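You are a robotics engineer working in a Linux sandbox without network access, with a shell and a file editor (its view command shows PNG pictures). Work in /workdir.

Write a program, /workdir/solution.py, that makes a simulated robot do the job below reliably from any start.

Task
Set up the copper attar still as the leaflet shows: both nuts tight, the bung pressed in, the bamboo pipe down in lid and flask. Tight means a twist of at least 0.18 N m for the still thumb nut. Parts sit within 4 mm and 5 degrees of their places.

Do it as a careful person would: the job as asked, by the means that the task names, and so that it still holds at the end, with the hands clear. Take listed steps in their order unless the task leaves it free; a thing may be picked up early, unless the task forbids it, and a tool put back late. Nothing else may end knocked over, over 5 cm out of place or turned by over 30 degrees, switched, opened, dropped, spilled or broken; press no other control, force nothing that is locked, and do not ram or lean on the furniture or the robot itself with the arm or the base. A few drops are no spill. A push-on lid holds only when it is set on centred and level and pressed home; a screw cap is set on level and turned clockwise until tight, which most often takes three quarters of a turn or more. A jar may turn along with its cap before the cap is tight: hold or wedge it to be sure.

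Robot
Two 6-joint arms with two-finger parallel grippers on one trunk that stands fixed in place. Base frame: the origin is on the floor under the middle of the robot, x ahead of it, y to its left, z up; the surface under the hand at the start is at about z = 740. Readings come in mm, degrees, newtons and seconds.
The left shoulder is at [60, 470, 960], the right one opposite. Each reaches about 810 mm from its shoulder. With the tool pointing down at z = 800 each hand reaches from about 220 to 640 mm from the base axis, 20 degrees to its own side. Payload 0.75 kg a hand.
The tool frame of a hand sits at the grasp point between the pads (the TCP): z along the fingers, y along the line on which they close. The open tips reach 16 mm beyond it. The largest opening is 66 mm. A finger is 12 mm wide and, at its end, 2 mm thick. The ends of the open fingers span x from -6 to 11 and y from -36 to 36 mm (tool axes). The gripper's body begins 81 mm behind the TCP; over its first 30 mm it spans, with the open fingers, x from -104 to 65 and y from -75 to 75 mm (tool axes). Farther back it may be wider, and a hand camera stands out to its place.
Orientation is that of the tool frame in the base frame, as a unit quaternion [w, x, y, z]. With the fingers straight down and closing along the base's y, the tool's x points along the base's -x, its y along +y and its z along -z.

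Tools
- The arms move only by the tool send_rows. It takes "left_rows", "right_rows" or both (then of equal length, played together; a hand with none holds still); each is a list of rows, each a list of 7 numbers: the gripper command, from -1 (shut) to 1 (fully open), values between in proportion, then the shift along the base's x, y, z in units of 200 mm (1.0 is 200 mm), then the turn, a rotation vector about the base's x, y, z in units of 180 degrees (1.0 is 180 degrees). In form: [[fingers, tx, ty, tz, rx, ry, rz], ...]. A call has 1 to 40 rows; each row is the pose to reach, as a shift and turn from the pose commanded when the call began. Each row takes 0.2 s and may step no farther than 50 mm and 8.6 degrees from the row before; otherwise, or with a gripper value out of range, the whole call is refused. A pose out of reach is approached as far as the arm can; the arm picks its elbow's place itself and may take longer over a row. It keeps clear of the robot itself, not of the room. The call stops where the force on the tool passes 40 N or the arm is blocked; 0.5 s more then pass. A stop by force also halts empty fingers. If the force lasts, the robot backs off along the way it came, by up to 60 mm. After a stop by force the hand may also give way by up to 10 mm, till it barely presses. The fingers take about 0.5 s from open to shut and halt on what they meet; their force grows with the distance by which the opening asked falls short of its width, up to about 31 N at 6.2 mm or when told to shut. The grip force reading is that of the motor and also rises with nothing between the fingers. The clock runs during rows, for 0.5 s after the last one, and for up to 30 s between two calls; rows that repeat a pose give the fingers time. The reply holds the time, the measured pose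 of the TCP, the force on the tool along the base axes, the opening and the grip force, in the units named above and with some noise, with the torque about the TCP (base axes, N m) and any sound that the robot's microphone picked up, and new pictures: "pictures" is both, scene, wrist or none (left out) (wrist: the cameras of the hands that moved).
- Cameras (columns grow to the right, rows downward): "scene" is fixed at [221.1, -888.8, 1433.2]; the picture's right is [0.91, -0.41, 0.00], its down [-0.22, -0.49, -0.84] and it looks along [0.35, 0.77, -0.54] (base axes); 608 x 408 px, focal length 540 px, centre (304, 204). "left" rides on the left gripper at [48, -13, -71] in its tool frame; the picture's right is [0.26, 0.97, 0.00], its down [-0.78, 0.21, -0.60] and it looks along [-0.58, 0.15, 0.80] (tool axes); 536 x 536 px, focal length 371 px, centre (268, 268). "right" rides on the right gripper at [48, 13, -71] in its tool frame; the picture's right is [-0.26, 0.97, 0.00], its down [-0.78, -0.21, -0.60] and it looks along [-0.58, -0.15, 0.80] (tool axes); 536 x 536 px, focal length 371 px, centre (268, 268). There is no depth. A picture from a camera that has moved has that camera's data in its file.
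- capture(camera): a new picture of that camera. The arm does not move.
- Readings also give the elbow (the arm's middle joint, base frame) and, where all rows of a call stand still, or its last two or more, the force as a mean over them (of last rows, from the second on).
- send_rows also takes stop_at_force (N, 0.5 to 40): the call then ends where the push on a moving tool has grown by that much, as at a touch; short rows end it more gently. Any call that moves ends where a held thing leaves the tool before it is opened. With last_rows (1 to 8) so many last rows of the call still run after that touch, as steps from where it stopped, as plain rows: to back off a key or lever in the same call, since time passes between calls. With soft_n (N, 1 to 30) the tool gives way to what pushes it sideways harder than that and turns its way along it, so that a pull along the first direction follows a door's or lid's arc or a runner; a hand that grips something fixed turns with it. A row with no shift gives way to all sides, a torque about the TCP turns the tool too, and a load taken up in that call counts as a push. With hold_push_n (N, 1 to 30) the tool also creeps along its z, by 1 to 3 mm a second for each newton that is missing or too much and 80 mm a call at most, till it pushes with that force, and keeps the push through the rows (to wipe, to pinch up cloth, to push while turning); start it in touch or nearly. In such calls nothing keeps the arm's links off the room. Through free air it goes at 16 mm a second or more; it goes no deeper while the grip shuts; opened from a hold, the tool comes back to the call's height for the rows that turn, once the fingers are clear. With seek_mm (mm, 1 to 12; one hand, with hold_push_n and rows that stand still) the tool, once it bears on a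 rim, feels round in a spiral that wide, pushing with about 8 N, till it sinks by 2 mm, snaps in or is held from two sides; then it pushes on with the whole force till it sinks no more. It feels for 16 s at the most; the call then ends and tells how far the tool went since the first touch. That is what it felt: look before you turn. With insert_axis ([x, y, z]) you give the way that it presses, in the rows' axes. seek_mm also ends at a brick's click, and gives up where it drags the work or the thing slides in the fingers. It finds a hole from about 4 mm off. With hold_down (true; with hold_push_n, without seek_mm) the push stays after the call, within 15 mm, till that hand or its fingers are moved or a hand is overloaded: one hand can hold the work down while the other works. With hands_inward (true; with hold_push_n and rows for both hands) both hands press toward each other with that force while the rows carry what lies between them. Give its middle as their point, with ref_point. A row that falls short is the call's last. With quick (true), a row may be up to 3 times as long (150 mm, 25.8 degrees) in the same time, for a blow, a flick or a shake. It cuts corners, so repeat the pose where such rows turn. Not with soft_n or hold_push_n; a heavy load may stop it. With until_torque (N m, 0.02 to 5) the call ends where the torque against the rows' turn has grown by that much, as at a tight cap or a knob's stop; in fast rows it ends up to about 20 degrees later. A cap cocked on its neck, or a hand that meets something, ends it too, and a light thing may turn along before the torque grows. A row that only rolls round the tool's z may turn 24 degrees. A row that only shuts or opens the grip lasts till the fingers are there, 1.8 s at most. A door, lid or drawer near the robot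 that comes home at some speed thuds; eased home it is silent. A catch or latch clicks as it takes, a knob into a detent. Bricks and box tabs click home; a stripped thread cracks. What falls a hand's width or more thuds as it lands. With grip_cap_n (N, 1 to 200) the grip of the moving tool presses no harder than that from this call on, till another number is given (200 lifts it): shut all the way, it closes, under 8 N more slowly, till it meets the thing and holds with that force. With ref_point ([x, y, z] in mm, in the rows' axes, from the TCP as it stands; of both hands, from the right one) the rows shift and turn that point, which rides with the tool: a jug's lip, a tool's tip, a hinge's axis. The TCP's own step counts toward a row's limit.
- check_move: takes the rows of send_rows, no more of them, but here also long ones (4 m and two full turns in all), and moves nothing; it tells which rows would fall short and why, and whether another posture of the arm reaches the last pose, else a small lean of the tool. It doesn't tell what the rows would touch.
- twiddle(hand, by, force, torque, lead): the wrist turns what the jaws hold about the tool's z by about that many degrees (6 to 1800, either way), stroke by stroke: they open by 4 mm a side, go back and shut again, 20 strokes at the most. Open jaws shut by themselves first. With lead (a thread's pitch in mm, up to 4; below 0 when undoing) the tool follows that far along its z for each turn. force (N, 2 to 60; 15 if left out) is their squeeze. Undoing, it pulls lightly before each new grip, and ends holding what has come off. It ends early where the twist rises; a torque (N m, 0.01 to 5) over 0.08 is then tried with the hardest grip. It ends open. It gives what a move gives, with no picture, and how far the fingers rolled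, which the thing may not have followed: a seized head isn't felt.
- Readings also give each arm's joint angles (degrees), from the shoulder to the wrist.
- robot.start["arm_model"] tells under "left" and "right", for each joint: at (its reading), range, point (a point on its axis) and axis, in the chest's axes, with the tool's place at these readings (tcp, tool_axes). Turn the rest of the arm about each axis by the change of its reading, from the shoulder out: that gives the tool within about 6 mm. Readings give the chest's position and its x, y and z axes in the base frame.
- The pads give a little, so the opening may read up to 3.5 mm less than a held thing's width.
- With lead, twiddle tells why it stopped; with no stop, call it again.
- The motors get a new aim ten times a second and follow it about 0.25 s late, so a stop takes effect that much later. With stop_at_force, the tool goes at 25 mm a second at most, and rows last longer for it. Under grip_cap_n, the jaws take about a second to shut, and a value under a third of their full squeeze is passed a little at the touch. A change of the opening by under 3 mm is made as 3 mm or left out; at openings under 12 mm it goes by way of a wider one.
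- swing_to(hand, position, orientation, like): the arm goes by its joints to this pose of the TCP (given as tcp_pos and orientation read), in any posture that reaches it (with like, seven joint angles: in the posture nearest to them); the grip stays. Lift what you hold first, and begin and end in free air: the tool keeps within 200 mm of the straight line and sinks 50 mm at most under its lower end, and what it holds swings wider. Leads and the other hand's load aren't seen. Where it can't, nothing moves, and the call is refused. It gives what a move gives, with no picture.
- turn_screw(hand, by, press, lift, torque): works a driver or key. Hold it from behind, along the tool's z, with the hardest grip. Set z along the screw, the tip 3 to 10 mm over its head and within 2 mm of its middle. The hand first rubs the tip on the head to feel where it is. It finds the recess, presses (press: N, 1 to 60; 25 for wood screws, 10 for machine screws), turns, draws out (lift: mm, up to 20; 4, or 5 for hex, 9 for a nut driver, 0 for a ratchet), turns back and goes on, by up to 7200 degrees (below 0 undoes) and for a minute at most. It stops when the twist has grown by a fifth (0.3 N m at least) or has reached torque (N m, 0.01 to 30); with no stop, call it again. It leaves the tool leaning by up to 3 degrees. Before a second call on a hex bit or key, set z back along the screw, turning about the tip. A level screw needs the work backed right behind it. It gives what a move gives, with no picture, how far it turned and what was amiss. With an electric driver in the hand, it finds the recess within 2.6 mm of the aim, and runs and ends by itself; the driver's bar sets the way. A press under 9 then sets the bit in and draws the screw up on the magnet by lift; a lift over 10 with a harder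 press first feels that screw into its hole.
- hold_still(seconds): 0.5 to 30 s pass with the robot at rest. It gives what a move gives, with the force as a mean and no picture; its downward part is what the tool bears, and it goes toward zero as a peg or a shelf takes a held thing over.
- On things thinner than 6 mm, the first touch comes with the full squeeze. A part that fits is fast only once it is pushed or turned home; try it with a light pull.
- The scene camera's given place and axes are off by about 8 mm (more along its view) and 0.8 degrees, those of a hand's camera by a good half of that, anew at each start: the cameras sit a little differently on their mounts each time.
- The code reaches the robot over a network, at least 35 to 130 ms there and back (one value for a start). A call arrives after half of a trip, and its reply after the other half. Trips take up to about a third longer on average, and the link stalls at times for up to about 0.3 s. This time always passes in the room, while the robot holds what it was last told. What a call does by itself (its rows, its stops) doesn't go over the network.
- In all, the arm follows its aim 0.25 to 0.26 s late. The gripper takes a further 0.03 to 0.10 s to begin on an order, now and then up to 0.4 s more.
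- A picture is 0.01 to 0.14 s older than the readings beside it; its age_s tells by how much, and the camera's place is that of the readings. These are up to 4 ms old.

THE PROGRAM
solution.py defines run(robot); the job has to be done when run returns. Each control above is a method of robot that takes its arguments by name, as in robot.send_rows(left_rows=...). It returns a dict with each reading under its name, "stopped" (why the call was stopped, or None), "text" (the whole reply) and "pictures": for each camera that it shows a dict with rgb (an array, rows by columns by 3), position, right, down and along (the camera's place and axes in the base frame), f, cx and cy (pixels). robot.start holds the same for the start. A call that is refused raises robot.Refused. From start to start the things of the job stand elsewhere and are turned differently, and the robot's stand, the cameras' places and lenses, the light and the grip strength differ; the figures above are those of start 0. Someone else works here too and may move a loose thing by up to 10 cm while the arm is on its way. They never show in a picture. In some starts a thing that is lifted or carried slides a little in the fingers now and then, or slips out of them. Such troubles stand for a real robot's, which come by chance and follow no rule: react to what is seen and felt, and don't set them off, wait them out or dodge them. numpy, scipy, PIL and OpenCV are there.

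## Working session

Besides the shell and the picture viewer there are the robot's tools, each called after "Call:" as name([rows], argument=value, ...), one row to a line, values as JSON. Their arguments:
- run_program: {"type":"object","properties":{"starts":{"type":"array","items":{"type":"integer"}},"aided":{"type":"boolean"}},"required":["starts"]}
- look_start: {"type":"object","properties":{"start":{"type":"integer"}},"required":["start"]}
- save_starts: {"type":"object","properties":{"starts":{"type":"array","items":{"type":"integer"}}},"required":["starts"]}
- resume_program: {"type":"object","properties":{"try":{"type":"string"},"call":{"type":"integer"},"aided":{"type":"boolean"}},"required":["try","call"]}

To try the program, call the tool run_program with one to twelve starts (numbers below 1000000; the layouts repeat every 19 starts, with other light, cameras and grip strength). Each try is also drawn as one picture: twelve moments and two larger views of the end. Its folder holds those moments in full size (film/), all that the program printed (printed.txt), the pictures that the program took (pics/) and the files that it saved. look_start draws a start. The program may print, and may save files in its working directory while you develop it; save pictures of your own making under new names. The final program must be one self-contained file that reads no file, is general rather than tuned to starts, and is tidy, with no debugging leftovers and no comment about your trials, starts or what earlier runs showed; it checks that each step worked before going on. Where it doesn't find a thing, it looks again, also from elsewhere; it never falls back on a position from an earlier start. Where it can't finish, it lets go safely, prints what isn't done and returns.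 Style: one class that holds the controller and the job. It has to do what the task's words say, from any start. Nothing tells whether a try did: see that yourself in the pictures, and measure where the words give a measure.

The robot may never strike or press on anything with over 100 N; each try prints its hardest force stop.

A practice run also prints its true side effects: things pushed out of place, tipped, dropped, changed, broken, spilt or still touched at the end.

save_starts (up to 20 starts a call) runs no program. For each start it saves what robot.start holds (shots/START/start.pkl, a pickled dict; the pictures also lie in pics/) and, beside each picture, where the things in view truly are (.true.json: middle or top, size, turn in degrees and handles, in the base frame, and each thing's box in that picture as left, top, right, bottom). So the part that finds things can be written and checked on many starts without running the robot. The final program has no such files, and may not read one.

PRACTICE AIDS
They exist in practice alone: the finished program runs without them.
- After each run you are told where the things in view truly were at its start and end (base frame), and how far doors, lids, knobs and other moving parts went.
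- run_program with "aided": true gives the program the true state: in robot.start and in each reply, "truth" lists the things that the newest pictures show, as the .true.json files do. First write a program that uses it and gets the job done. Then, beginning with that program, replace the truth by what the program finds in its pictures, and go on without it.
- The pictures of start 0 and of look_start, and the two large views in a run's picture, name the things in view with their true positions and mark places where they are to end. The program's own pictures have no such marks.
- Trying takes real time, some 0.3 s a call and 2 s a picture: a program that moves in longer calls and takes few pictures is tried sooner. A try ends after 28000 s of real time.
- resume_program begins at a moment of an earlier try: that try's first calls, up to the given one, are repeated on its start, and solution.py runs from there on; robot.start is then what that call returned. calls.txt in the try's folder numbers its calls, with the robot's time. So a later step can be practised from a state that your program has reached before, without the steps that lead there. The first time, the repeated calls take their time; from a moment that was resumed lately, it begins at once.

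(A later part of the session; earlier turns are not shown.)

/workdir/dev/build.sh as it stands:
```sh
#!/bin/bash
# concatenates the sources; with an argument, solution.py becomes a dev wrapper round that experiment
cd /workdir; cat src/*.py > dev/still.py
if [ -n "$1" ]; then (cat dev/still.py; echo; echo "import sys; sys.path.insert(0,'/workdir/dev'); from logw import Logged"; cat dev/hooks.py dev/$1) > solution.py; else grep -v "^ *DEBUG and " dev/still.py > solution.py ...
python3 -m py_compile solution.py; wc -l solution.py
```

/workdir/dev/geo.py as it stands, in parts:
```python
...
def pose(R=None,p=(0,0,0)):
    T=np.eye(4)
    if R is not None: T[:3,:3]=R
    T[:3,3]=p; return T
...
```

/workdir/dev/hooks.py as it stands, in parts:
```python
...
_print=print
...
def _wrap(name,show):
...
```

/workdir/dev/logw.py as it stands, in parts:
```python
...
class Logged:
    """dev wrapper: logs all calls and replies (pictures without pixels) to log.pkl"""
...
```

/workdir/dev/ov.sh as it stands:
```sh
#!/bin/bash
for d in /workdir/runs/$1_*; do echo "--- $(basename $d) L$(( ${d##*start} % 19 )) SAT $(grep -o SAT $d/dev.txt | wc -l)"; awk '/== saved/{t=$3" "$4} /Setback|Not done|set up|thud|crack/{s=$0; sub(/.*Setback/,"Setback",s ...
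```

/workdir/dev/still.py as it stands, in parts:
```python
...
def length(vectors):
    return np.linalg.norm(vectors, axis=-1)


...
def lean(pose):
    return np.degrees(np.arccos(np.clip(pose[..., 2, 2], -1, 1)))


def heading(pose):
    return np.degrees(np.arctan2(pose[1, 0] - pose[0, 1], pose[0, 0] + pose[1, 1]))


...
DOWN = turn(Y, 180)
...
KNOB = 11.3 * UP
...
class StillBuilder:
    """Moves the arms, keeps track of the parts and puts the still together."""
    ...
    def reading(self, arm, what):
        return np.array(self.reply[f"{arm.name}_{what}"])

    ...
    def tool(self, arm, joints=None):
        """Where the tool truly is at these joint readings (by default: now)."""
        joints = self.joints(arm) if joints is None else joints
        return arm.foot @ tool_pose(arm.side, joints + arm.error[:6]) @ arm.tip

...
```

```bash
cd /workdir; cat > dev/x_tq.py <<'EOF'
ATTEMPTS=4
_TQ=open('tq.txt','w')
_cur={}
def _yaw(b,arm,name,tag):
    f=b.reading(arm,'wrist_force');tq=b.reading(arm,'torque');tool=b.tool(arm)
    t=b.robot.capture(camera=arm.name).get('truth')
    if not t: return
    t=t['things'] if isinstance(t,dict) else t
    p=b.things[name].pose[:3,3]
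    nuts=[x for x in t if 'thumb' in x['name'] and length(np.array(x['centre'])[:2]-p[:2])<40]
    pot=[x for x in t if 'still pot' in x['name']] or [x for x in t if 'still lid' in x['name']]
    if nuts and pot:
        _print(repr(dict(tag=tag,name=name,turns=round(b.threads[name].turns,3),yaw=nuts[0].get('yaw'),pot=pot[0].get('yaw'),c=nuts[0]['centre'],f=f.tolist(),tq=tq.tolist(),lever=(p+KNOB-tool[:3,3]).round(1).tolist(),tilt=round(float(lean(tool@DOWN))),head=round(float(heading(tool@DOWN)),1),gap=float(b.reading(arm,'finger_gap')),ff=float(b.reading(arm,'finger_force')))),file=_TQ,flush=True)
_to=StillBuilder.turn_once
def _turn_once(b,arm,name,poses):
    _cur['n']=name
    if b.threads[name].turns>5.5: _yaw(b,arm,name,'open')
    try: return _to(b,arm,name,poses)
    finally: _cur.clear()
StillBuilder.turn_once=_turn_once
_wrap('check_grip',lambda b,r,arm,*a:_cur and b.threads[_cur['n']].turns>5.5 and _yaw(b,arm,_cur['n'],'held'))
def run(robot):
    b=StillBuilder(Logged(robot));b.run()
EOF
bash dev/build.sh x_tq.py; cat dev/logw.py
```

```text
2140 solution.py
import pickle, os, numpy as np
class Logged:
    """dev wrapper: logs all calls and replies (pictures without pixels) to log.pkl"""
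    def __init__(s,robot):
        s._r=robot; s.start=robot.start; s.Refused=robot.Refused; s.n=0
        s._f=open('log.pkl','wb'); s._put('start',{},robot.start)
    def _put(s,name,kw,r):
        r=dict(r)
        if r.get('pictures'):
            import cv2
            r['pictures']={k:{a:(b if a!='rgb' else cv2.imencode('.jpg',b[...,::-1],[cv2.IMWRITE_JPEG_QUALITY,93,cv2.IMWRITE_JPEG_SAMPLING_FACTOR,0x111111])[1]) for a,b in v.items()} for k,v in r['pictures'].items()}
        pickle.dump((s.n,name,kw,r),s._f); s._f.flush()
    def __getattr__(s,name):
        f=getattr(s._r,name)
        def g(**kw):
            r=f(**kw)
            if name!='check_move': s.n+=1
            s._put(name,kw,r); return r
        return g
def load(d):
    import cv2,glob
    if isinstance(d,int): d=glob.glob('/workdir/runs/%03d_*'%d)[0]
    out=[]
    with open(d+'/log.pkl','rb') as f:
        while True:
            try: e=pickle.load(f)
            except EOFError: break
            for v in (e[3].get('pictures') or {}).values(): v['rgb']=np.ascontiguousarray(cv2.imdecode(v['rgb'],1)[...,::-1])
            out.append(e)
    return out
```

Call:
run_program(starts=[100,72,110,111,112,113,114,117,120], aided=true)

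```text
start 100: the program ran to its end; ended at 2204 s after 1261 calls; force stops 0; side effects: none; picture: runs/053_start100/film.png
truly, at the start (base frame, mm): clay stove middle [571.0, 68.0, 787.0], turned -93.0 degrees; spirit burner middle [535.0, 559.0, 757.0], turned 134.0 degrees; still pot middle [641.0, 342.0, 800.0], turned -92.0 degrees; steam sieve middle [715.0, 482.0, 785.0], turned 72.0 degrees; petal basket middle [488.0, 406.0, 770.0], turned -104.0 degrees; sealing ring middle [392.0, 119.0, 744.0], turned -95.0 degrees; still lid middle [348.0, 348.0, 766.0], turned 3.0 degrees; cooling tub middle [578.0, -209.0, 772.0], turned -73.0 degrees; receiver flask middle [562.0, -373.0, 802.0], turned 10.0 degrees; bamboo pipe middle [433.0, -334.0, 811.0], turned -91.0 degrees; still thumb nut middle [415.0, 95.0, 748.0], turned -121.0 degrees; still thumb nut middle [298.0, 111.0, 748.0], turned 136.0 degrees; cork bung middle [380.0, -143.0, 752.0], turned 29.0 degrees; nut holder middle [360.0, -15.0, 750.0], turned -90.0 degrees; pipe holder middle [433.0, -334.0, 782.0], turned -91.0 degrees
truly, at the end (base frame, mm): clay stove middle [571.0, 68.0, 787.0], turned -93.0 degrees; still pot middle [575.0, 154.0, 855.0], turned -91.0 degrees; sealing ring middle [577.0, 154.0, 893.0], turned -41.0 degrees; still lid middle [574.0, 154.0, 923.0], turned 88.0 degrees; cooling tub middle [567.0, -23.0, 787.0], turned -142.0 degrees; receiver flask middle [568.0, -23.0, 822.0], turned -3.0 degrees; bamboo pipe middle [571.0, 65.0, 930.0], turned -92.0 degrees; still thumb nut middle [648.0, 153.0, 908.0], turned -126.0 degrees; still thumb nut middle [502.0, 156.0, 908.0], turned -94.0 degrees; cork bung middle [568.0, -23.0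, 884.0], turned 82.0 degrees; pipe holder middle [432.0, -334.0, 782.0], turned -91.0 degrees

start 72: the program ran to its end; ended at 1065 s after 540 calls; force stops 4, the hardest at 40 N; side effects: none; picture: runs/053_start72/film.png
truly, at the start (base frame, mm): clay stove middle [526.0, 7.0, 787.0], turned 95.0 degrees; spirit burner middle [457.0, 406.0, 757.0], turned -103.0 degrees; still pot middle [538.0, 269.0, 800.0], turned -91.0 degrees; steam sieve middle [649.0, 452.0, 785.0], turned -5.0 degrees; petal basket middle [472.0, 541.0, 770.0], turned 1.0 degrees; sealing ring middle [306.0, 81.0, 744.0], turned -96.0 degrees; still lid middle [300.0, 302.0, 766.0], turned -1.0 degrees; cooling tub middle [555.0, -292.0, 772.0], turned -93.0 degrees; receiver flask middle [490.0, -470.0, 802.0], turned 160.0 degrees; bamboo pipe middle [384.0, -332.0, 811.0], turned -95.0 degrees; still thumb nut middle [263.0, -131.0, 748.0], turned 170.0 degrees; still thumb nut middle [242.0, 107.0, 751.0], turned 105.0 degrees; cork bung middle [386.0, -124.0, 752.0], turned -108.0 degrees; nut holder middle [310.0, -65.0, 750.0], turned -90.0 degrees; pipe holder middle [384.0, -332.0, 782.0], turned -95.0 degrees
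truly, at the end (base frame, mm): clay stove middle [491.0, 22.0, 787.0], turned 104.0 degrees; still pot middle [508.0, -61.0, 855.0], turned 104.0 degrees; petal basket middle [509.0, -65.0, 850.0], turned -164.0 degrees; sealing ring middle [334.0, 49.0, 752.0], turned -110.0 degrees; cooling tub middle [555.0, -292.0, 772.0], turned -93.0 degrees; receiver flask middle [490.0, -470.0, 802.0], turned 160.0 degrees; bamboo pipe middle [384.0, -332.0, 811.0], turned -95.0 degrees; still thumb nut middle [263.0, -131.0, 748.0], turned 170.0 degrees; still thumb nut middle [376.0, -5.0, 748.0], turned -128.0 degrees; cork bung middle [386.0, -124.0, 752.0], turned -108.0 degrees; pipe holder middle [384.0, -332.0, 782.0], turned -95.0 degrees

start 110: the program ran to its end; ended at 2864 s after 1569 calls; force stops 0; side effects: none; picture: runs/053_start110/film.png
truly, at the start (base frame, mm): clay stove middle [526.0, 7.0, 787.0], turned 95.0 degrees; spirit burner middle [457.0, 406.0, 757.0], turned -103.0 degrees; still pot middle [538.0, 269.0, 800.0], turned -91.0 degrees; steam sieve middle [649.0, 452.0, 785.0], turned -5.0 degrees; petal basket middle [472.0, 541.0, 770.0], turned 1.0 degrees; sealing ring middle [306.0, 81.0, 744.0], turned -96.0 degrees; still lid middle [300.0, 302.0, 766.0], turned -1.0 degrees; cooling tub middle [555.0, -292.0, 772.0], turned -93.0 degrees; receiver flask middle [490.0, -470.0, 802.0], turned 160.0 degrees; bamboo pipe middle [384.0, -332.0, 811.0], turned -95.0 degrees; still thumb nut middle [263.0, -131.0, 748.0], turned 170.0 degrees; still thumb nut middle [242.0, 107.0, 751.0], turned 105.0 degrees; cork bung middle [386.0, -124.0, 752.0], turned -108.0 degrees; nut holder middle [310.0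, -65.0, 750.0], turned -90.0 degrees; pipe holder middle [384.0, -332.0, 782.0], turned -95.0 degrees
truly, at the end (base frame, mm): clay stove middle [527.0, 7.0, 787.0], turned 95.0 degrees; still pot middle [531.0, -79.0, 855.0], turned 94.0 degrees; sealing ring middle [531.0, -78.0, 893.0], turned -145.0 degrees; still lid middle [533.0, -78.0, 923.0], turned 94.0 degrees; cooling tub middle [516.0, 97.0, 787.0], turned 117.0 degrees; receiver flask middle [517.0, 98.0, 826.0], turned -21.0 degrees; bamboo pipe middle [384.0, -332.0, 811.0], turned -95.0 degrees; still thumb nut middle [459.0, -85.0, 908.0], turned -10.0 degrees; still thumb nut middle [604.0, -74.0, 908.0], turned -173.0 degrees; cork bung middle [534.0, 105.0, 886.0], turned -125.0 degrees; pipe holder middle [384.0, -332.0, 782.0], turned -95.0 degrees

start 111: the program ran to its end; ended at 2240 s after 1281 calls; force stops 0; side effects: none; picture: runs/053_start111/film.png
truly, at the start (base frame, mm): clay stove middle [475.0, -7.0, 787.0], turned -88.0 degrees; still pot middle [523.0, 286.0, 800.0], turned 92.0 degrees; steam sieve middle [698.0, 450.0, 785.0], turned 102.0 degrees; petal basket middle [501.0, 523.0, 770.0], turned -158.0 degrees; sealing ring middle [303.0, 89.0, 744.0], turned -85.0 degrees; still lid middle [319.0, 298.0, 766.0], turned -12.0 degrees; cooling tub middle [488.0, -266.0, 772.0], turned -100.0 degrees; receiver flask middle [659.0, -377.0, 802.0], turned 144.0 degrees; bamboo pipe middle [308.0, -324.0, 811.0], turned -92.0 degrees; still thumb nut middle [246.0, -193.0, 748.0], turned 156.0 degrees; still thumb nut middle [238.0, 112.0, 751.0], turned 100.0 degrees; cork bung middle [373.0, -343.0, 752.0], turned -8.0 degrees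; nut holder middle [310.0, -65.0, 750.0], turned -90.0 degrees; pipe holder middle [308.0, -324.0, 782.0], turned -92.0 degrees
truly, at the end (base frame, mm): clay stove middle [476.0, -7.0, 787.0], turned -88.0 degrees; still pot middle [472.0, 79.0, 855.0], turned 93.0 degrees; sealing ring middle [472.0, 79.0, 893.0], turned -46.0 degrees; still lid middle [473.0, 78.0, 923.0], turned 93.0 degrees; cooling tub middle [480.0, -98.0, 787.0], turned 174.0 degrees; receiver flask middle [481.0, -99.0, 822.0], turned -173.0 degrees; bamboo pipe middle [477.0, -11.0, 929.0], turned -87.0 degrees; still thumb nut middle [545.0, 83.0, 908.0], turned 154.0 degrees; still thumb nut middle [399.0, 75.0, 908.0], turned -56.0 degrees; cork bung middle [481.0, -98.0, 884.0], turned -162.0 degrees; pipe holder middle [307.0, -324.0, 782.0], turned -92.0 degrees

start 112: the program ran to its end; ended at 2040 s after 1179 calls; force stops 0; side effects: none; picture: runs/053_start112/film.png
truly, at the start (base frame, mm): clay stove middle [435.0, -110.0, 787.0], turned -89.0 degrees; spirit burner middle [210.0, 352.0, 757.0], turned 104.0 degrees; still pot middle [438.0, 213.0, 800.0], turned -5.0 degrees; steam sieve middle [442.0, 413.0, 785.0], turned -86.0 degrees; petal basket middle [312.0, 394.0, 770.0], turned 70.0 degrees; sealing ring middle [256.0, 4.0, 744.0], turned -86.0 degrees; still lid middle [262.0, 195.0, 766.0], turned 11.0 degrees; cooling tub middle [538.0, -406.0, 772.0], turned 87.0 degrees; receiver flask middle [460.0, -564.0, 802.0], turned -59.0 degrees; bamboo pipe middle [328.0, -440.0, 811.0], turned -94.0 degrees; still thumb nut middle [264.0, -361.0, 748.0], turned -157.0 degrees; still thumb nut middle [410.0, -345.0, 748.0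], turned -161.0 degrees; cork bung middle [412.0, -431.0, 752.0], turned 47.0 degrees; nut holder middle [260.0, -165.0, 750.0], turned -90.0 degrees; pipe holder middle [328.0, -440.0, 782.0], turned -94.0 degrees; leaflet middle [667.0, -11.0, 873.0], turned -94.0 degrees
truly, at the end (base frame, mm): clay stove middle [435.0, -109.0, 787.0], turned -89.0 degrees; still pot middle [433.0, -22.0, 855.0], turned -89.0 degrees; sealing ring middle [433.0, -21.0, 893.0], turned -130.0 degrees; still lid middle [434.0, -20.0, 923.0], turned -89.0 degrees; cooling tub middle [436.0, -199.0, 787.0], turned -44.0 degrees; receiver flask middle [436.0, -199.0, 822.0], turned -127.0 degrees; bamboo pipe middle [435.0, -110.0, 931.0], turned -89.0 degrees; still thumb nut middle [360.0, -23.0, 908.0], turned 68.0 degrees; still thumb nut middle [506.0, -21.0, 908.0], turned -60.0 degrees; cork bung middle [436.0, -199.0, 884.0], turned 3.0 degrees; pipe holder middle [327.0, -440.0, 782.0], turned -95.0 degrees

start 113: the program ran to its end; ended at 2364 s after 1431 calls; force stops 0; side effects: none; picture: runs/053_start113/film.png
truly, at the start (base frame, mm): clay stove middle [605.0, 53.0, 787.0], turned -93.0 degrees; spirit burner middle [422.0, 466.0, 757.0], turned -167.0 degrees; still pot middle [632.0, 330.0, 800.0], turned -92.0 degrees; steam sieve middle [761.0, 488.0, 785.0], turned -11.0 degrees; petal basket middle [521.0, 484.0, 770.0], turned 90.0 degrees; sealing ring middle [401.0, 129.0, 744.0], turned -94.0 degrees; still lid middle [425.0, 306.0, 766.0], turned 4.0 degrees; cooling tub middle [680.0, -224.0, 772.0], turned 10.0 degrees; receiver flask middle [604.0, -441.0, 802.0], turned 14.0 degrees; bamboo pipe middle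 [402.0, -293.0, 811.0], turned -73.0 degrees; still thumb nut middle [350.0, 19.0, 748.0], turned -71.0 degrees; still thumb nut middle [533.0, -222.0, 748.0], turned -177.0 degrees; cork bung middle [400.0, -136.0, 752.0], turned 1.0 degrees; nut holder middle [410.0, -15.0, 750.0], turned -90.0 degrees; pipe holder middle [402.0, -293.0, 782.0], turned -73.0 degrees
truly, at the end (base frame, mm): clay stove middle [605.0, 53.0, 787.0], turned -93.0 degrees; still pot middle [609.0, 138.0, 855.0], turned -94.0 degrees; sealing ring middle [610.0, 140.0, 893.0], turned -117.0 degrees; still lid middle [611.0, 139.0, 923.0], turned -94.0 degrees; cooling tub middle [600.0, -39.0, 787.0], turned 26.0 degrees; receiver flask middle [601.0, -39.0, 822.0], turned -7.0 degrees; bamboo pipe middle [606.0, 50.0, 931.0], turned -93.0 degrees; still thumb nut middle [682.0, 134.0, 908.0], turned -155.0 degrees; still thumb nut middle [537.0, 143.0, 908.0], turned -136.0 degrees; cork bung middle [601.0, -39.0, 884.0], turned 57.0 degrees; pipe holder middle [402.0, -293.0, 782.0], turned -73.0 degrees

start 114: the program ran to its end; ended at 2145 s after 1287 calls; force stops 0; side effects: none; picture: runs/053_start114/film.png
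truly, at the start (base frame, mm): clay stove middle [548.0, 5.0, 787.0], turned -93.0 degrees; spirit burner middle [315.0, 437.0, 757.0], turned -21.0 degrees; still pot middle [592.0, 264.0, 800.0], turned -90.0 degrees; steam sieve middle [640.0, 437.0, 785.0], turned 104.0 degrees; petal basket middle [467.0, 431.0, 770.0], turned -102.0 degrees; sealing ring middle [360.0, 85.0, 744.0], turned -90.0 degrees; still lid middle [355.0, 260.0, 766.0], turned -5.0 degrees; cooling tub middle [542.0, -304.0, 772.0], turned -97.0 degrees; receiver flask middle [711.0, -442.0, 802.0], turned -157.0 degrees; bamboo pipe middle [424.0, -362.0, 811.0], turned -87.0 degrees; still thumb nut middle [387.0, -152.0, 748.0], turned 92.0 degrees; still thumb nut middle [366.0, -94.0, 748.0], turned 32.0 degrees; cork bung middle [392.0, -216.0, 752.0], turned -98.0 degrees; nut holder middle [342.0, -46.0, 750.0], turned -105.0 degrees; pipe holder middle [424.0, -362.0, 782.0], turned -87.0 degrees
truly, at the end (base frame, mm): clay stove middle [548.0, 5.0, 787.0], turned -93.0 degrees; still pot middle [550.0, 90.0, 855.0], turned -95.0 degrees; sealing ring middle [551.0, 89.0, 893.0], turned -125.0 degrees; still lid middle [551.0, 90.0, 923.0], turned -95.0 degrees; cooling tub middle [542.0, -304.0, 772.0], turned -97.0 degrees; receiver flask middle [711.0, -442.0, 802.0], turned -157.0 degrees; bamboo pipe middle [424.0, -362.0, 811.0], turned -87.0 degrees; still thumb nut middle [477.0, 97.0, 908.0], turned 171.0 degrees; still thumb nut middle [622.0, 84.0, 908.0], turned -45.0 degrees; cork bung middle [392.0, -216.0, 752.0], turned -98.0 degrees; pipe holder middle [424.0, -362.0, 782.0], turned -87.0 degrees

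start 117: the program ran to its end; ended at 888 s after 470 calls; force stops 0; side effects: none; picture: runs/053_start117/film.png
truly, at the start (base frame, mm): clay stove middle [533.0, 29.0, 787.0], turned -88.0 degrees; spirit burner middle [324.0, 504.0, 757.0], turned 42.0 degrees; still pot middle [571.0, 319.0, 800.0], turned -95.0 degrees; steam sieve middle [755.0, 395.0, 785.0], turned -26.0 degrees; petal basket middle [555.0, 525.0, 770.0], turned -125.0 degrees; sealing ring middle [360.0, 135.0, 744.0], turned -90.0 degrees; still lid middle [375.0, 318.0, 766.0], turned 0.0 degrees; cooling tub middle [616.0, -246.0, 772.0], turned 88.0 degrees; receiver flask middle [693.0, -409.0, 802.0], turned -168.0 degrees; bamboo pipe middle [468.0, -329.0, 811.0], turned -112.0 degrees; still thumb nut middle [378.0, 207.0, 753.0], turned 167.0 degrees; still thumb nut middle [397.0, -135.0, 748.0], turned -1.0 degrees; cork bung middle [315.0, -217.0, 752.0], turned -93.0 degrees; nut holder middle [360.0, -15.0, 750.0], turned -90.0 degrees; pipe holder middle [468.0, -329.0, 782.0], turned -112.0 degrees
truly, at the end (base frame, mm): clay stove middle [533.0, 29.0, 787.0], turned -88.0 degrees; still pot middle [528.0, 103.0, 856.0], turned -88.0 degrees; sealing ring middle [527.0, 87.0, 891.0], turned 148.0 degrees; still lid middle [527.0, 71.0, 916.0], turned 92.0 degrees; cooling tub middle [616.0, -246.0, 772.0], turned 88.0 degrees; receiver flask middle [693.0, -409.0, 802.0], turned -168.0 degrees; bamboo pipe middle [468.0, -329.0, 811.0], turned -112.0 degrees; still thumb nut middle [416.0, 24.0, 748.0], turned -39.0 degrees; still thumb nut middle [397.0, -135.0, 748.0], turned -1.0 degrees; cork bung middle [315.0, -217.0,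 752.0], turned -93.0 degrees; pipe holder middle [468.0, -329.0, 782.0], turned -112.0 degrees

start 120: the program ran to its end; ended at 2184 s after 1199 calls; force stops 0; side effects: none; picture: runs/053_start120/film.png
truly, at the start (base frame, mm): clay stove middle [465.0, 0.0, 787.0], turned -90.0 degrees; spirit burner middle [641.0, 399.0, 757.0], turned 68.0 degrees; still pot middle [529.0, 264.0, 800.0], turned -88.0 degrees; steam sieve middle [541.0, 402.0, 785.0], turned 99.0 degrees; petal basket middle [417.0, 494.0, 770.0], turned -149.0 degrees; sealing ring middle [292.0, 93.0, 744.0], turned -91.0 degrees; still lid middle [321.0, 293.0, 766.0], turned -8.0 degrees; cooling tub middle [556.0, -274.0, 772.0], turned 98.0 degrees; receiver flask middle [485.0, -413.0, 802.0], turned -102.0 degrees; bamboo pipe middle [356.0, -366.0, 811.0], turned -78.0 degrees; still thumb nut middle [245.0, -63.0, 760.0], turned 175.0 degrees; still thumb nut middle [243.0, -255.0, 748.0], turned -72.0 degrees; cork bung middle [594.0, -166.0, 752.0], turned 64.0 degrees; nut holder middle [262.0, -75.0, 750.0], turned -97.0 degrees; pipe holder middle [356.0, -366.0, 782.0], turned -78.0 degrees
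truly, at the end (base frame, mm): clay stove middle [465.0, 0.0, 787.0], turned -90.0 degrees; still lid middle [467.0, 85.0, 923.0], turned 90.0 degrees; cooling tub middle [466.0, -93.0, 787.0], turned -1.0 degrees; receiver flask middle [467.0, -92.0, 822.0], turned 67.0 degrees; bamboo pipe middle [467.0, -4.0, 929.0], turned -90.0 degrees; still thumb nut middle [539.0, 87.0, 908.0], turned 161.0 degrees; cork bung middle [467.0, -91.0, 884.0], turned 20.0 degrees; pipe holder middle [354.0, -367.0, 782.0], turned -79.0 degrees
```

```bash
cd /workdir; bash dev/ov.sh 053 | cut -c1-170
```

```text
--- 053_start100 L5 SAT 1
clamp_lid call: Setback: the left arm stopped: stopped in row 1 (left hand): the held thing left the tool; the commanded pose is now the measured 
clamp_lid call: Setback: the left arm stopped: stopped in row 1 (left hand): the held thing left the tool; the commanded pose is now the measured 
insta_pipe call: The still is set up.
--- 053_start110 L15 SAT 3
insta_burner call: Setback: the burner isn't where it was.
insta_ring call: Setback: the right arm stopped: stopped in row 9 (right hand): the held thing left the tool; the commanded pose is now the measure
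line__flask call: Setback: the flask isn't where it was.
line__flask call: Setback: the flask isn't where it was.
line__flask call: Setback: the flask isn't where it was.
line__flask call: Setback: the flask isn't where it was.
line__flask call: Not done: line up flask, install pipe.
--- 053_start111 L16 SAT 0
insta_pipe call: The still is set up.
--- 053_start112 L17 SAT 1
insta_pipe call: The still is set up.
--- 053_start113 L18 SAT 1
clamp_lid call: Setback: the left arm stopped: stopped in row 4 (left hand): the held thing left the tool; the commanded pose is now the measured 
clamp_lid call: Setback: the nut 1 isn't where it was.
insta_pipe call: The still is set up.
--- 053_start114 L0 SAT 3
insta_nut 1: Setback: the right arm stopped: stopped in row 7 (right hand): the held thing left the tool; the commanded pose is now the measure
clamp_lid call: Setback: the left arm stopped: stopped in row 1 (left hand): the held thing left the tool; the commanded pose is now the measured 
clamp_lid call: Setback: the nut 1 isn't down and tight on the lid.
clamp_lid call: Setback: the nut 1 isn't down and tight on the lid.
clamp_lid call: Setback: the nut 1 isn't down and tight on the lid.
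clamp_lid call: Not done: clamp lid, centre pot, install tub, install flask, install bung, press home bung, line up flask, install pipe.
--- 053_start117 L3 SAT 0
insta_nut 1: SOUND#401 thud
insta_nut 1: Setback: the nut 1 hasn't stayed in its seat.
insta_nut 1: Setback: the nut 1 isn't where it was.
insta_nut 1: Setback: the nut 1 isn't in the fingers.
insta_nut 1: Setback: the nut 1 isn't in the fingers.
insta_nut 1: Not done: install nut 1, install nut 2, clamp lid, centre pot, install tub, install flask, install bung, press home bung, line up 
--- 053_start120 L6 SAT 0
clamp_lid call: Setback: the left arm stopped: stopped in row 2 (left hand): the held thing left the tool; the commanded pose is now the measured 
insta_pipe call: The still is set up.
--- 053_start72 L15 SAT 0
insta_ring call: Setback: the right arm stopped: stopped in row 8 (right hand): the held thing left the tool; the commanded pose is now the measure
insta_ring call: Setback: the left arm stopped: stopped in row 5 (left hand): the force on the tool passed its limit at 40 N (the readings are from
insta_ring call: Setback: the left arm stopped: stopped in row 4 (left hand): the force on the tool passed its limit at 40 N (the readings are from
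insta_ring call: Setback: the left hand can't come straight down.
insta_ring call: Not done: install ring, install lid, install nut 1, install nut 2, clamp lid, centre pot, install tub, install flask, install bung
```

```bash
cd /workdir; awk '/== saved insta_pot/{p=1} p' runs/053_start117/dev.txt | cut -c1-330 | head -70
```

```text
== saved insta_pot call 110 t=219 cpu 38
  misfit 216.2 z-56.1 t0.3
 plan pot left cost 2.3 tilt 1 w 15 at (569,316,740) lean 0 
  confirm#113 0.87 34.6/0.9 18.5/0.1 9.6/1.3 5.4/0.7 |  confirm#118 0.84 3.6/1.1 1.5/1.1 0.5/0.8 |  gap 14.4
  stove [0.6, 0.64]  pot [0.44, 0.84]  hold#131 (0.4,1.6,0.5,-5.8,0.2,-4.2)
 33.5/4.4 22.9/2.3 20.0/1.8 18.8/1.5 16.0/1.5 13.8/0.9 | 10.6/1.0 2.3/3.1 2.6/0.3 2.9/2.5 1.1/0.9 1.1/0.9 1.1/0.9 0.7/1.1 |  stove [0.72, 0.71]  pot [0.85, 0.84]  hold#147 (0.7,1.7,0.2,-5.9,-0.2,-4.3)
  misfit 1.5 z0.8 t0.4
  stove [0.83, 0.81]  pot [0.83, 0.81]  misfit 2.7 z0.7 t0.2
  inspect#157 0.84 True

== saved insta_sieve call 157 t=292 cpu 45
  misfit 359.6 z-59.3 t0.0
 plan sieve left cost 11.4 tilt 36 w 9.6 at (755,391,740) lean 0 
  confirm#161 0.90 37.5/3.0 19.3/1.8 11.9/1.1 7.9/0.9 6.8/1.5 |  confirm#167 0.91 3.3/1.5 -2.0/1.1 -1.8/1.5 -2.5/1.1 -2.6/0.4 -3.7/1.3 -3.9/2.3 1.8/0.7 2.5/0.6 2.8/1.0 2.9/1.5 2.9/1.9 0.7/0.8 |  gap 8.7
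  pot [0.92, 0.89]  sieve [0.92, 0.89]  hold#190 (0.2,0.2,-0.0,-0.2,-0.1,-0.4)
 122.9/1.4 108.4/1.1 97.5/0.7 83.1/0.5 81.8/0.8 78.7/1.8 79.3/0.5 | 73.0/0.9 57.8/0.9 42.3/0.4 25.1/0.1 10.7/0.3 3.6/0.2 1.1/1.0 -0.1/0.3 |  pot [0.83, 0.86]  sieve [0.84, 0.87]  hold#207 (0.8,-0.3,-0.5,-2.0,-0.5,-2.9)
  misfit 1.2 z0.4 t0.6
  pot [0.88, 0.86]  sieve [0.95, 0.92]  misfit 1.1 z0.3 t0.3
  inspect#217 0.95 True

== saved insta_basket call 217 t=386 cpu 50
  misfit 413.0 z-78.5 t0.2
 plan basket left cost 3.5 tilt 16 w 19 at (555,523,740) lean 0 
  confirm#220 0.84 33.6/1.1 16.9/0.3 10.1/0.8 8.2/0.5 6.5/0.3 |  confirm#226 0.84 2.3/0.3 0.4/0.2 |  gap 17.3
  sieve [0.87, 0.84]  basket [0.83, 0.81]  hold#238 (-0.2,-0.0,0.2,-0.3,-0.4,-0.2)
 104.6/0.6 89.6/1.0 73.5/0.1 72.7/0.4 | 65.9/0.5 50.8/1.1 38.4/1.0 24.0/0.6 8.9/1.2 3.2/0.6 0.7/0.7 |  sieve [0.8, 0.76]  basket [0.75, 0.73]  hold#251 (-0.1,-0.0,0.3,-0.3,-0.1,-0.2)
  misfit 1.1 z0.7 t0.6
  sieve [0.86, 0.84]  basket [0.86, 0.83]  misfit 0.7 z0.6 t0.3
  inspect#261 0.86 True

== saved insta_ring call 261 t=460 cpu 59
  misfit 172.7 z-148.0 t0.1
 plan ring left cost 13.0 tilt 14 w 10.8 at (357,133,740) lean 0 
  confirm#264 0.88 33.4/0.7 17.1/0.7 9.1/2.8 6.7/2.5 5.9/0.6 |  confirm#270 0.93 4.1/1.3 1.3/0.1 0.1/0.2 |  gap 8.0
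  pot [0.85, 0.82]  ring [0.9, 0.92]  hold#285 (-0.7,0.0,-0.6,0.8,-0.2,-3.4)
 32.9/0.9 20.0/1.1 16.3/1.2 14.0/1.2 |  pot [0.86, 0.83]  ring [0.85, 0.83]  hold#291 (-0.8,0.1,-0.3,0.7,-0.3,-3.5)
 13.1/0.3 9.4/1.6 4.4/1.9 | 4.5/1.9 4.6/0.5 |  pot [0.87, 0.85]  ring [0.95, 0.92]  hold#298 (-0.8,0.1,-0.2,0.6,0.1,-3.4)
  misfit 0.5 z4.8 t0.6
  pot [0.54, 0.81]  ring [0.63, 0.92]  misfit 2.1 z1.1 t1.3
  inspect#307 0.95 True

== saved insta_lid call 307 t=541 cpu 71
  misfit 292.7 z-154.6 t1.1
 plan lid left cost 2.9 tilt 16 w 26 at (373,316,740) lean 0 
  confirm#311 0.94 33.3/1.9 17.5/1.4 10.1/0.5 7.5/0.9 5.8/0.7 |  confirm#317 0.97 2.8/0.8 0.4/0.6 |  gap 25.3
  pot [0.82, 0.82]  lid [0.96, 0.93]  hold#329 (0.1,-0.1,-0.1,-0.4,0.5,-0.2)
 29.1/0.8 |  pot [0.83, 0.82]  lid [0.94, 0.93]  hold#332 (0.2,-0.1,-0.1,-0.5,0.6,-0.0)
 20.8/1.0 19.8/1.9 21.1/3.3 22.4/1.8 23.0/0.8 23.0/0.7 | 19.0/1.4 9.6/1.0 3.6/0.6 1.8/0.6 1.4/1.1 1.2/1.6 0.7/2.1 |  pot [0.78, 0.76]  lid [0.95, 0.93]  hold#347 (0.3,-0.2,-0.2,-0.1,2.3,-0.6)
  misfit 1.7 z0.7 t1.0
  pot [0.5, 0.66]  lid [0.4, 0.91]  misfit 1.3 z-2.3 t1.6
  inspect#357 0.94 True

== saved insta_nut 1 call 357 t=625 cpu 82
  close#363 nut 1 True 0.50
  misfit 113.3 z-147.7 t92.5
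 plan nut 1 left cost 10.5 tilt 49 w 25.5 at (375,197,753) lean 91 
  confirm#365 0.91 31.9/2.2 16.6/0.9 11.6/0.3 7.2/0.3 5.4/1.1 |  confirm#371 0.86 1.5/2.0 0.8/2.5 1.2/1.4 -0.8/0.5 |  gap 24.3
  lid [0.94, 0.91]  pot [0.59, 0.53, 0.61]  nut 1 [0.92, 0.91]  hold#386 (-0.8,0.0,0.0,0.2,0.4,-0.3)
 22.9/2.4 23.4/1.4 |  lid [0.94, 0.9]  pot [0.67, 0.64]  nut 1 [0.93, 0.91]  hold#390 (-0.9,-0.0,0.5,0.2,0.9,-0.3)
 23.1/0.6 22.6/0.6 21.5/0.6 19.5/0.2 | 15.5/0.2 11.0/0.4 11.2/2.3!3 11.1/2.8!4 |  lid [0.88, 0.9]  pot [0.59, 0.55, 0.56]  nut 1 [0.94, 0.9]  hold#400 (-0.9,0.0,0.5,0.2,1.2,-0.4)
  misfit 1.4 z11.2 t1.2
  SOUND#401 thud
  pot [0.56, 0.53, 0.47]  nut 1 [0.13, 0.44, 0.62]  misfit 6.8 z-21.2 t18.4
  inspect#410 0.68 False
Setback: the nut 1 hasn't stayed in its seat.
  close#414 nut 1 True 0.66
  misfit 1.9 z-17.1 t49.8
 plan nut 1 left cost 35.6 tilt 29 w 25.5 at (450,101,887) lean 50 via(390,248)
  confirm#416 0.57 32.2/2.9 20.2/1.5!1 15.0/1.2!4 13.2/1.5!5 |Setback: the nut 1 isn't where it was.
  nut 1 [0.56, 0.64]  close#428 nut 1 True 0.67
```

```bash
cd /workdir/dev; cat sh.py; SC=0.7 C=4 python3 sh.py 053_start117 346 347 356 357 385 386 399 400 409 410 413 414
```

```text
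"""sh.py run call... : overlays of the snapshots"""
from off import *
def snaps(d):
    d='/workdir/runs/'+d;f=open(d+'/views.pkl','rb');pics={e[0]:e[3]['pictures'] for e in load(d) if e[1]=='capture'};out={}
    while True:
        try: tag,n,s,vs=pickle.load(f)
        except EOFError: return out
        b=StillBuilder(Record(start={}))
        for a,x in zip(b.arms,s['arms']): vars(a).update(x)
        for k,p in s['things'].items(): b.suppose(k,p)
        vars(b).update(s['rest'])
        for c,a,q,gap,lens,bl in vs:
            v=Record(arm=b.arms[a=='right'],joints=q,gap=gap,lens=lens,rgb=pics[c][a]['rgb'],tag=tag,n=c,distances={},blinds=[Record(shape=x,pose=p) for x,p in zip((FOREARM_SHAPE,HAND_SHAPE,FINGER_SHAPE,FINGER_SHAPE),bl)]);out[c]=(b,v)
if __name__=='__main__':
    ims=[];lab=[];sc=float(os.environ.get('SC',1))
    for a in sys.argv[1:]:
        if 'start' in a: S=snaps(a);continue
        b,v=S[max(k for k in S if k<=int(a))];b.develop(v);ims.append(draw(b,v,sc));lab.append('%d %s'%(v.n,v.tag))
    mont(ims,'../v/m.png',int(os.environ.get('C',3)),1,lab)
```

View /workdir/v/m.png

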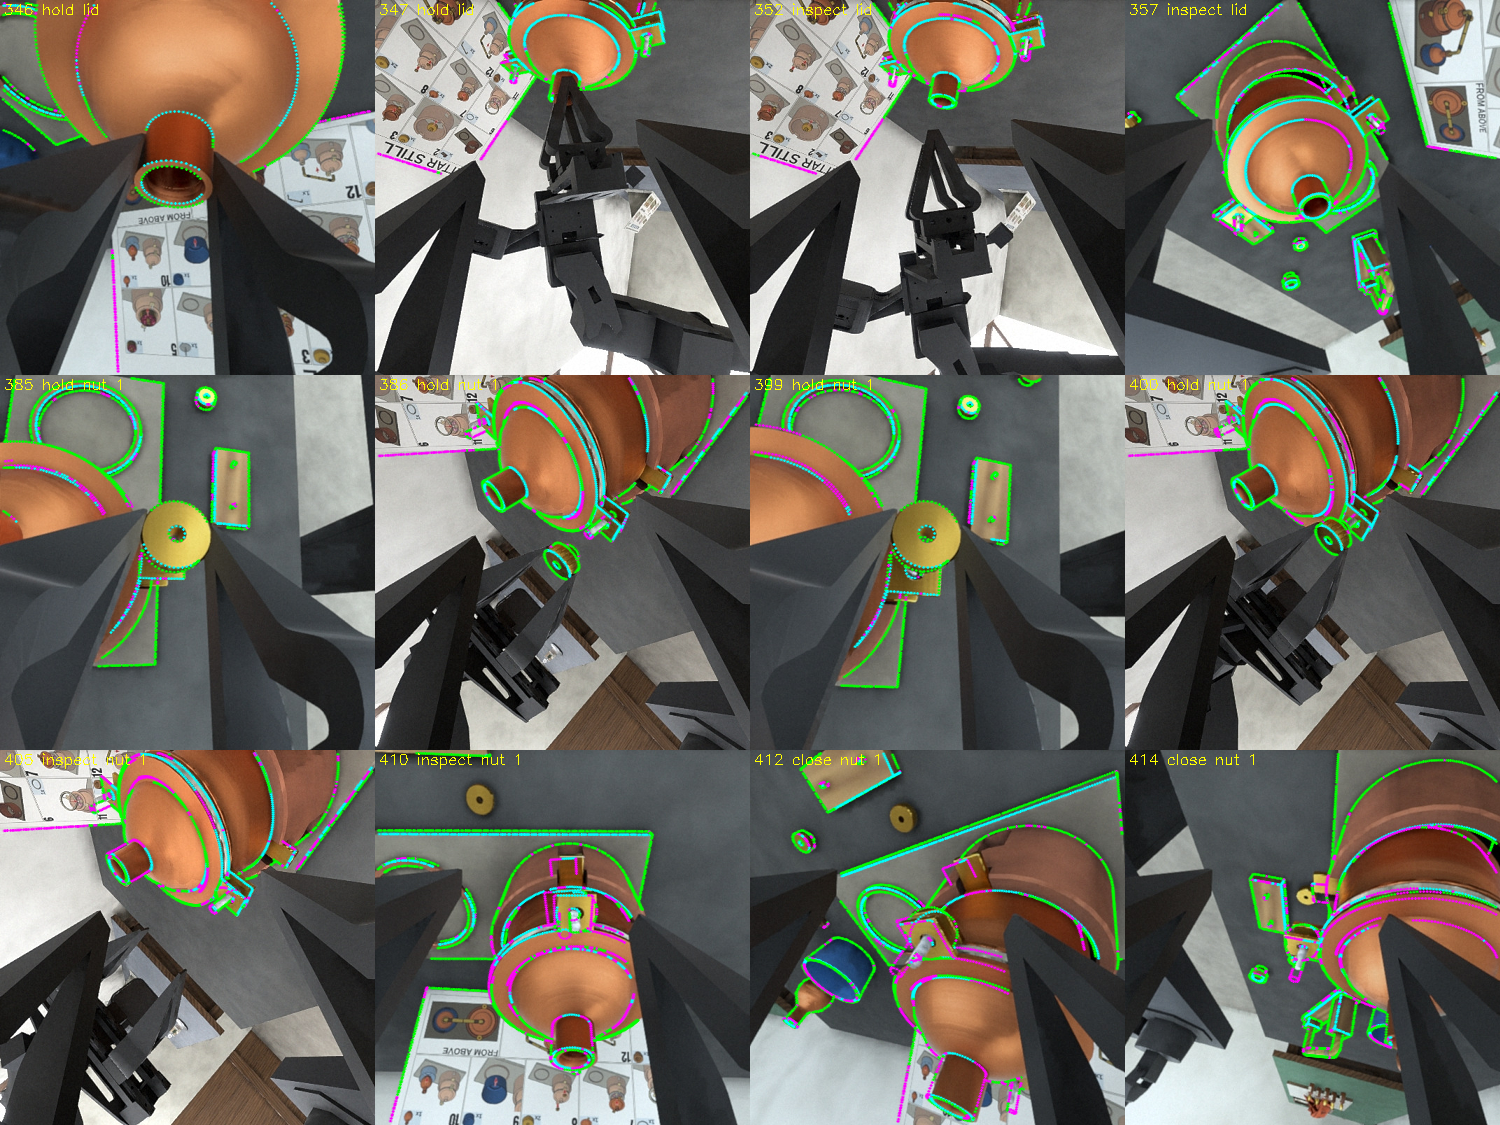

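```bash
cd /workdir; awk '/== saved insta_ring/{p=1} p' runs/053_start72/dev.txt | cut -c1-300 | head -40; echo; echo =========110; awk '/== saved insta_flask/{p=1} p' runs/053_start110/dev.txt | cut -c1-260 | head -60
```

```text
== saved insta_ring call 374 t=686 cpu 72
  misfit 277.9 z-146.5 t0.4
  close#383 nut 2 True 0.53
 plan nut 2 left cost 13.7 tilt 46 w 25.5 at (255,105,745) lean 47 via(382,0)
  confirm#385 0.88 34.2/3.0 18.4/2.5 11.5/0.9 8.4/0.9 5.4/1.2 |  confirm#391 0.91 2.1/2.1 1.7/0.5 -0.3/0.5 |  gap 24.4
  nut 2 [0.88, 0.8]  hold#398 (0.0,0.0,-0.6,0.2,-0.4,-0.0)
 19.5/3.7 13.4/0.9 5.6/2.0 5.6/0.4 4.7/0.6 3.5/0.4 | -0.4/1.8!2 -0.3/4.6!2 -0.3/5.2!6 | plan ring right cost 14.3 tilt 19 w 10.8 at (314,81,740) lean 0 
  confirm#419 0.81 35.0/1.9 16.7/0.9 10.2/0.9 6.7/2.2 7.5/0.7 7.5/0.8 5.8/0.5 |  confirm#427 0.87 2.0/1.2 -0.7/0.5 |  gap 9.2
Setback: the right arm stopped: stopped in row 8 (right hand): the held thing left the tool; the commanded pose is now the measured one.
  ring [0.06, 0.14, 0.34]  close#444 ring False 0.40
  find ring True (524.1,98.7,761.3) lean 173
  ring [0.48, 0.54, 0.58]  close#456 ring True 0.64
  misfit 174.8 z-127.5 t178.0
 plan ring left cost 114.4 tilt 179 w 10.8 at (527,97,760) lean 178 via(467,398)
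  confirm#459 0.50 34.8/4.1 18.4/2.1!1 10.7/2.1 8.5/1.8 6.9/0.5 4.6/0.9 |  confirm#467 0.53 3.6/1.1 1.4/0.6 0.7/0.6 |  gap 6.3
  ring [0.25, 0.59, 0.64]  hold#474 (-0.3,-1.3,6.1,3.6,-12.6,2.2)
Setback: the left arm stopped: stopped in row 5 (left hand): the force on the tool passed its limit at 40 N (the readings are from after the stop); the commanded pose is now the measured one.
  ring [0.1, 0.43, 0.6]  close#485 ring True 0.66
  misfit 179.7 z-125.9 t178.0
 plan ring left cost 104.3 tilt 159 w 10.8 at (516,101,762) lean 178 via(470,404)
  confirm#489 0.55 35.2/1.1 21.3/4.3 9.8/0.7 9.3/2.6 5.4/1.4 |  confirm#496 0.49 1.9/4.4 2.2/2.4 2.4/0.8 3.1/1.2 0.8/1.0!1 |  gap 5.7
  ring [0.01, 0.52, 0.48]  hold#507 (0.4,-1.2,3.0,-1.4,-4.4,-1.9)
Setback: the left arm stopped: stopped in row 4 (left hand): the force on the tool passed its limit at 40 N (the readings are from after the stop); the commanded pose is now the measured one.
  ring [0.39, 0.66]  close#521 ring True 0.69
  misfit 195.5 z-125.4 t177.6
 plan ring left cost 90.5 tilt 129 w 10.8 at (478,108,762) lean 178 via(468,403)
  confirm#525 0.65 31.7/3.8 16.7/1.1 10.8/1.0 8.7/0.7 8.7/0.7 6.6/0.2!1 |  confirm#535 0.70Setback: the left hand can't come straight down.
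Not done: install ring, install lid, install nut 1, install nut 2, clamp lid, centre pot, install tub, install flask, install bung, press home bung, line up flask, install pipe.

=========110
== saved insta_flask call 1320 t=2412 cpu 194
  misfit 569.7 z-17.7 t0.1
 plan flask right cost 8.5 tilt 9 w 29.5 at (499,-470,740) lean 0 via(390,16)
  confirm#1325 0.93 36.9/3.3 18.4/2.1 9.6/1.6 9.0/0.7 7.2/0.8 5.4/0.7 |  confirm#1332 0.74 2.5/1.1 1.3/0.2 0.2/0.2 |  gap 29.9
  flask [0.78, 0.69]  hold#1339 (0.4,-0.0,-1.0,0.3,0.8,0.1)
 23.1/0.6 10.2/1.0 3.6/1.2 | 0.2/1.4 -0.7/1.3!2 -0.8/0.9!3 | plan flask left cost 2.8 tilt 14 w 29.5 at (390,16,740) lean 0 
  confirm#1357 0.94 39.1/4.5 20.6/3.0 12.5/2.0 9.2/0.9 7.2/0.9 5.9/0.4 |  confirm#1364 0.96 3.0/0.4 -0.3/1.2 -1.9/1.3 -1.7/0.9 |  gap 29.5
  tub [0.81, 0.77]  flask [0.87, 0.88]  hold#1378 (-0.5,0.4,-1.4,0.2,-0.4,1.6)
 72.9/5.3 63.4/5.8 59.5/1.3 47.0/0.9 24.5/0.5 14.8/0.9 11.5/0.5 9.3/1.5 8.2/1.0 | 7.4/1.0!4 |  tub [0.86, 0.84]  flask [0.46, 0.92]  hold#1390 (-1.9,0.5,5.4,0.4,-0.3,-1.9)
  misfit 2.0 z0.5 t0.9
  tub [0.86, 0.83]  flask [0.87, 0.85]  misfit 1.6 z0.4 t0.0
  inspect#1399 0.88 True

== saved insta_bung call 1399 t=2551 cpu 202
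  misfit 256.9 z-131.7 t0.0
 plan bung left cost 8.3 tilt 31 w 34 at (394,-124,740) lean 0 
  confirm#1403 0.95 39.6/4.8 23.0/2.2 10.8/2.7 9.2/0.6 8.0/0.8 3.1/2.3 2.9/2.4 3.9/1.3 |  confirm#1412 0.92 5.1/1.2 6.0/1.2 1.7/0.8 0.9/0.6 2.2/1.6 -1.8/0.6 |  gap 33.1
  flask [0.85, 0.82]  bung [0.89, 0.87]  hold#1428 (-1.9,0.1,-2.3,-0.3,0.3,0.1)
 29.1/6.4 25.0/3.9 22.9/2.4 21.0/2.1 19.0/0.7 |  flask [0.85, 0.83]  bung [0.89, 0.88]  hold#1435 (-1.9,0.1,-2.1,-0.3,0.2,0.2)
 18.1/1.0 16.3/1.4 14.0/1.4 13.2/1.4 13.0/0.8 12.9/0.8 11.8/0.8 11.8/0.7 12.0/1.0 16.3/0.8 16.9/1.8 17.0/1.9 16.2/1.6 14.4/0.5 | 10.8/0.6 4.2/0.5 1.5/0.3 1.2/0.4 1.2/0.4!1 1.4/1.5!3 |  flask [0.82, 0.79]  bung [0.94, 0.91]  hold#1457 (-1.9,0.1,-2.1,-0.3,0.1,0.
  misfit 1.1 z1.4 t0.8
  flask [0.82, 0.83]  bung [0.92, 0.9]  misfit 0.2 z1.4 t0.9
  inspect#1467 0.93 True

== saved press_bung call 1467 t=2649 cpu 210
 plan bung left cost 3.5 tilt 14 w 34 at (524,97,873) lean 1 
  confirm#1472 0.85 32.3/0.9 26.0/1.2 18.6/3.3 11.4/2.9 7.6/2.8 4.6/1.2 | 0.0/1.6!3 0.3/3.1!5 |   press 5 [-0.7  1.5 -0.5] [ 3.81 -3.27  8.44] 23.9
   press 8 [-1.2  1.9 -0.8] [ 4.82 -4.   11.17] 23.9
   press 12 [-1.7  2.7 -1.1] [-0.86 -0.02 12.59] 23.9
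  SOUND#1484 snap
   press 15 [-2.4  3.8 -1.3] [-3.48  1.33 14.83] 23.9
   press 18 [-2.6  3.7 -1.3] [ 5.47 -4.75 18.94] 23.9
  flask [0.83, 0.77]  bung [0.86, 0.86]  misfit 0.5 z0.5 t0.7
  inspect#1493 0.89 True

== saved line__flask call 1493 t=2693 cpu 212
  stove [0.94, 0.91]  lid [0.88, 0.84]  tub [0.89, 0.84]  flask [0.86, 0.84]  span [-85.    1.6] [90.7  0.8] [90.9  1.4]
 plan flask left cost 3.9 tilt 14 w 29.5 at (525,98,758) lean 0 
  confirm#1504 0.94 37.9/4.5 21.1/4.7 12.7/0.7 8.4/0.2 6.9/0.3 5.7/0.9 |  confirm#1511 0.96 2.8/0.2 0.9/0.3 0.4/0.3 | -0.0/0.2 -0.3/4.0 1.8/4.2 3.6/2.0 | 3.6/3.6 4.2/2.6 5.3/0.9 5.6/2.0 5.8/4.0 5.8/3.8 5.9/2.9 5.7/2.2 5.5/1.0 5.5/0.8 5.4/1.0!4 | 5.3/3.0!7 |  s
  stove [0.91, 0.89]  lid [0.89, 0.85]  tub [0.76, 0.79]  flask [0.18, 0.33, 0.33]Setback: the flask isn't where it was.
  stove [0.91, 0.89]  lid [0.89, 0.87]  tub [0.82, 0.79]  flask [0.16, 0.3, 0.31]Setback: the flask isn't where it was.
  stove [0.9, 0.87]  lid [0.89, 0.86]  tub [0.82, 0.8]  flask [0.17, 0.31, 0.32]Setback: the flask isn't where it was.
Not done: line up flask, install pipe.
```

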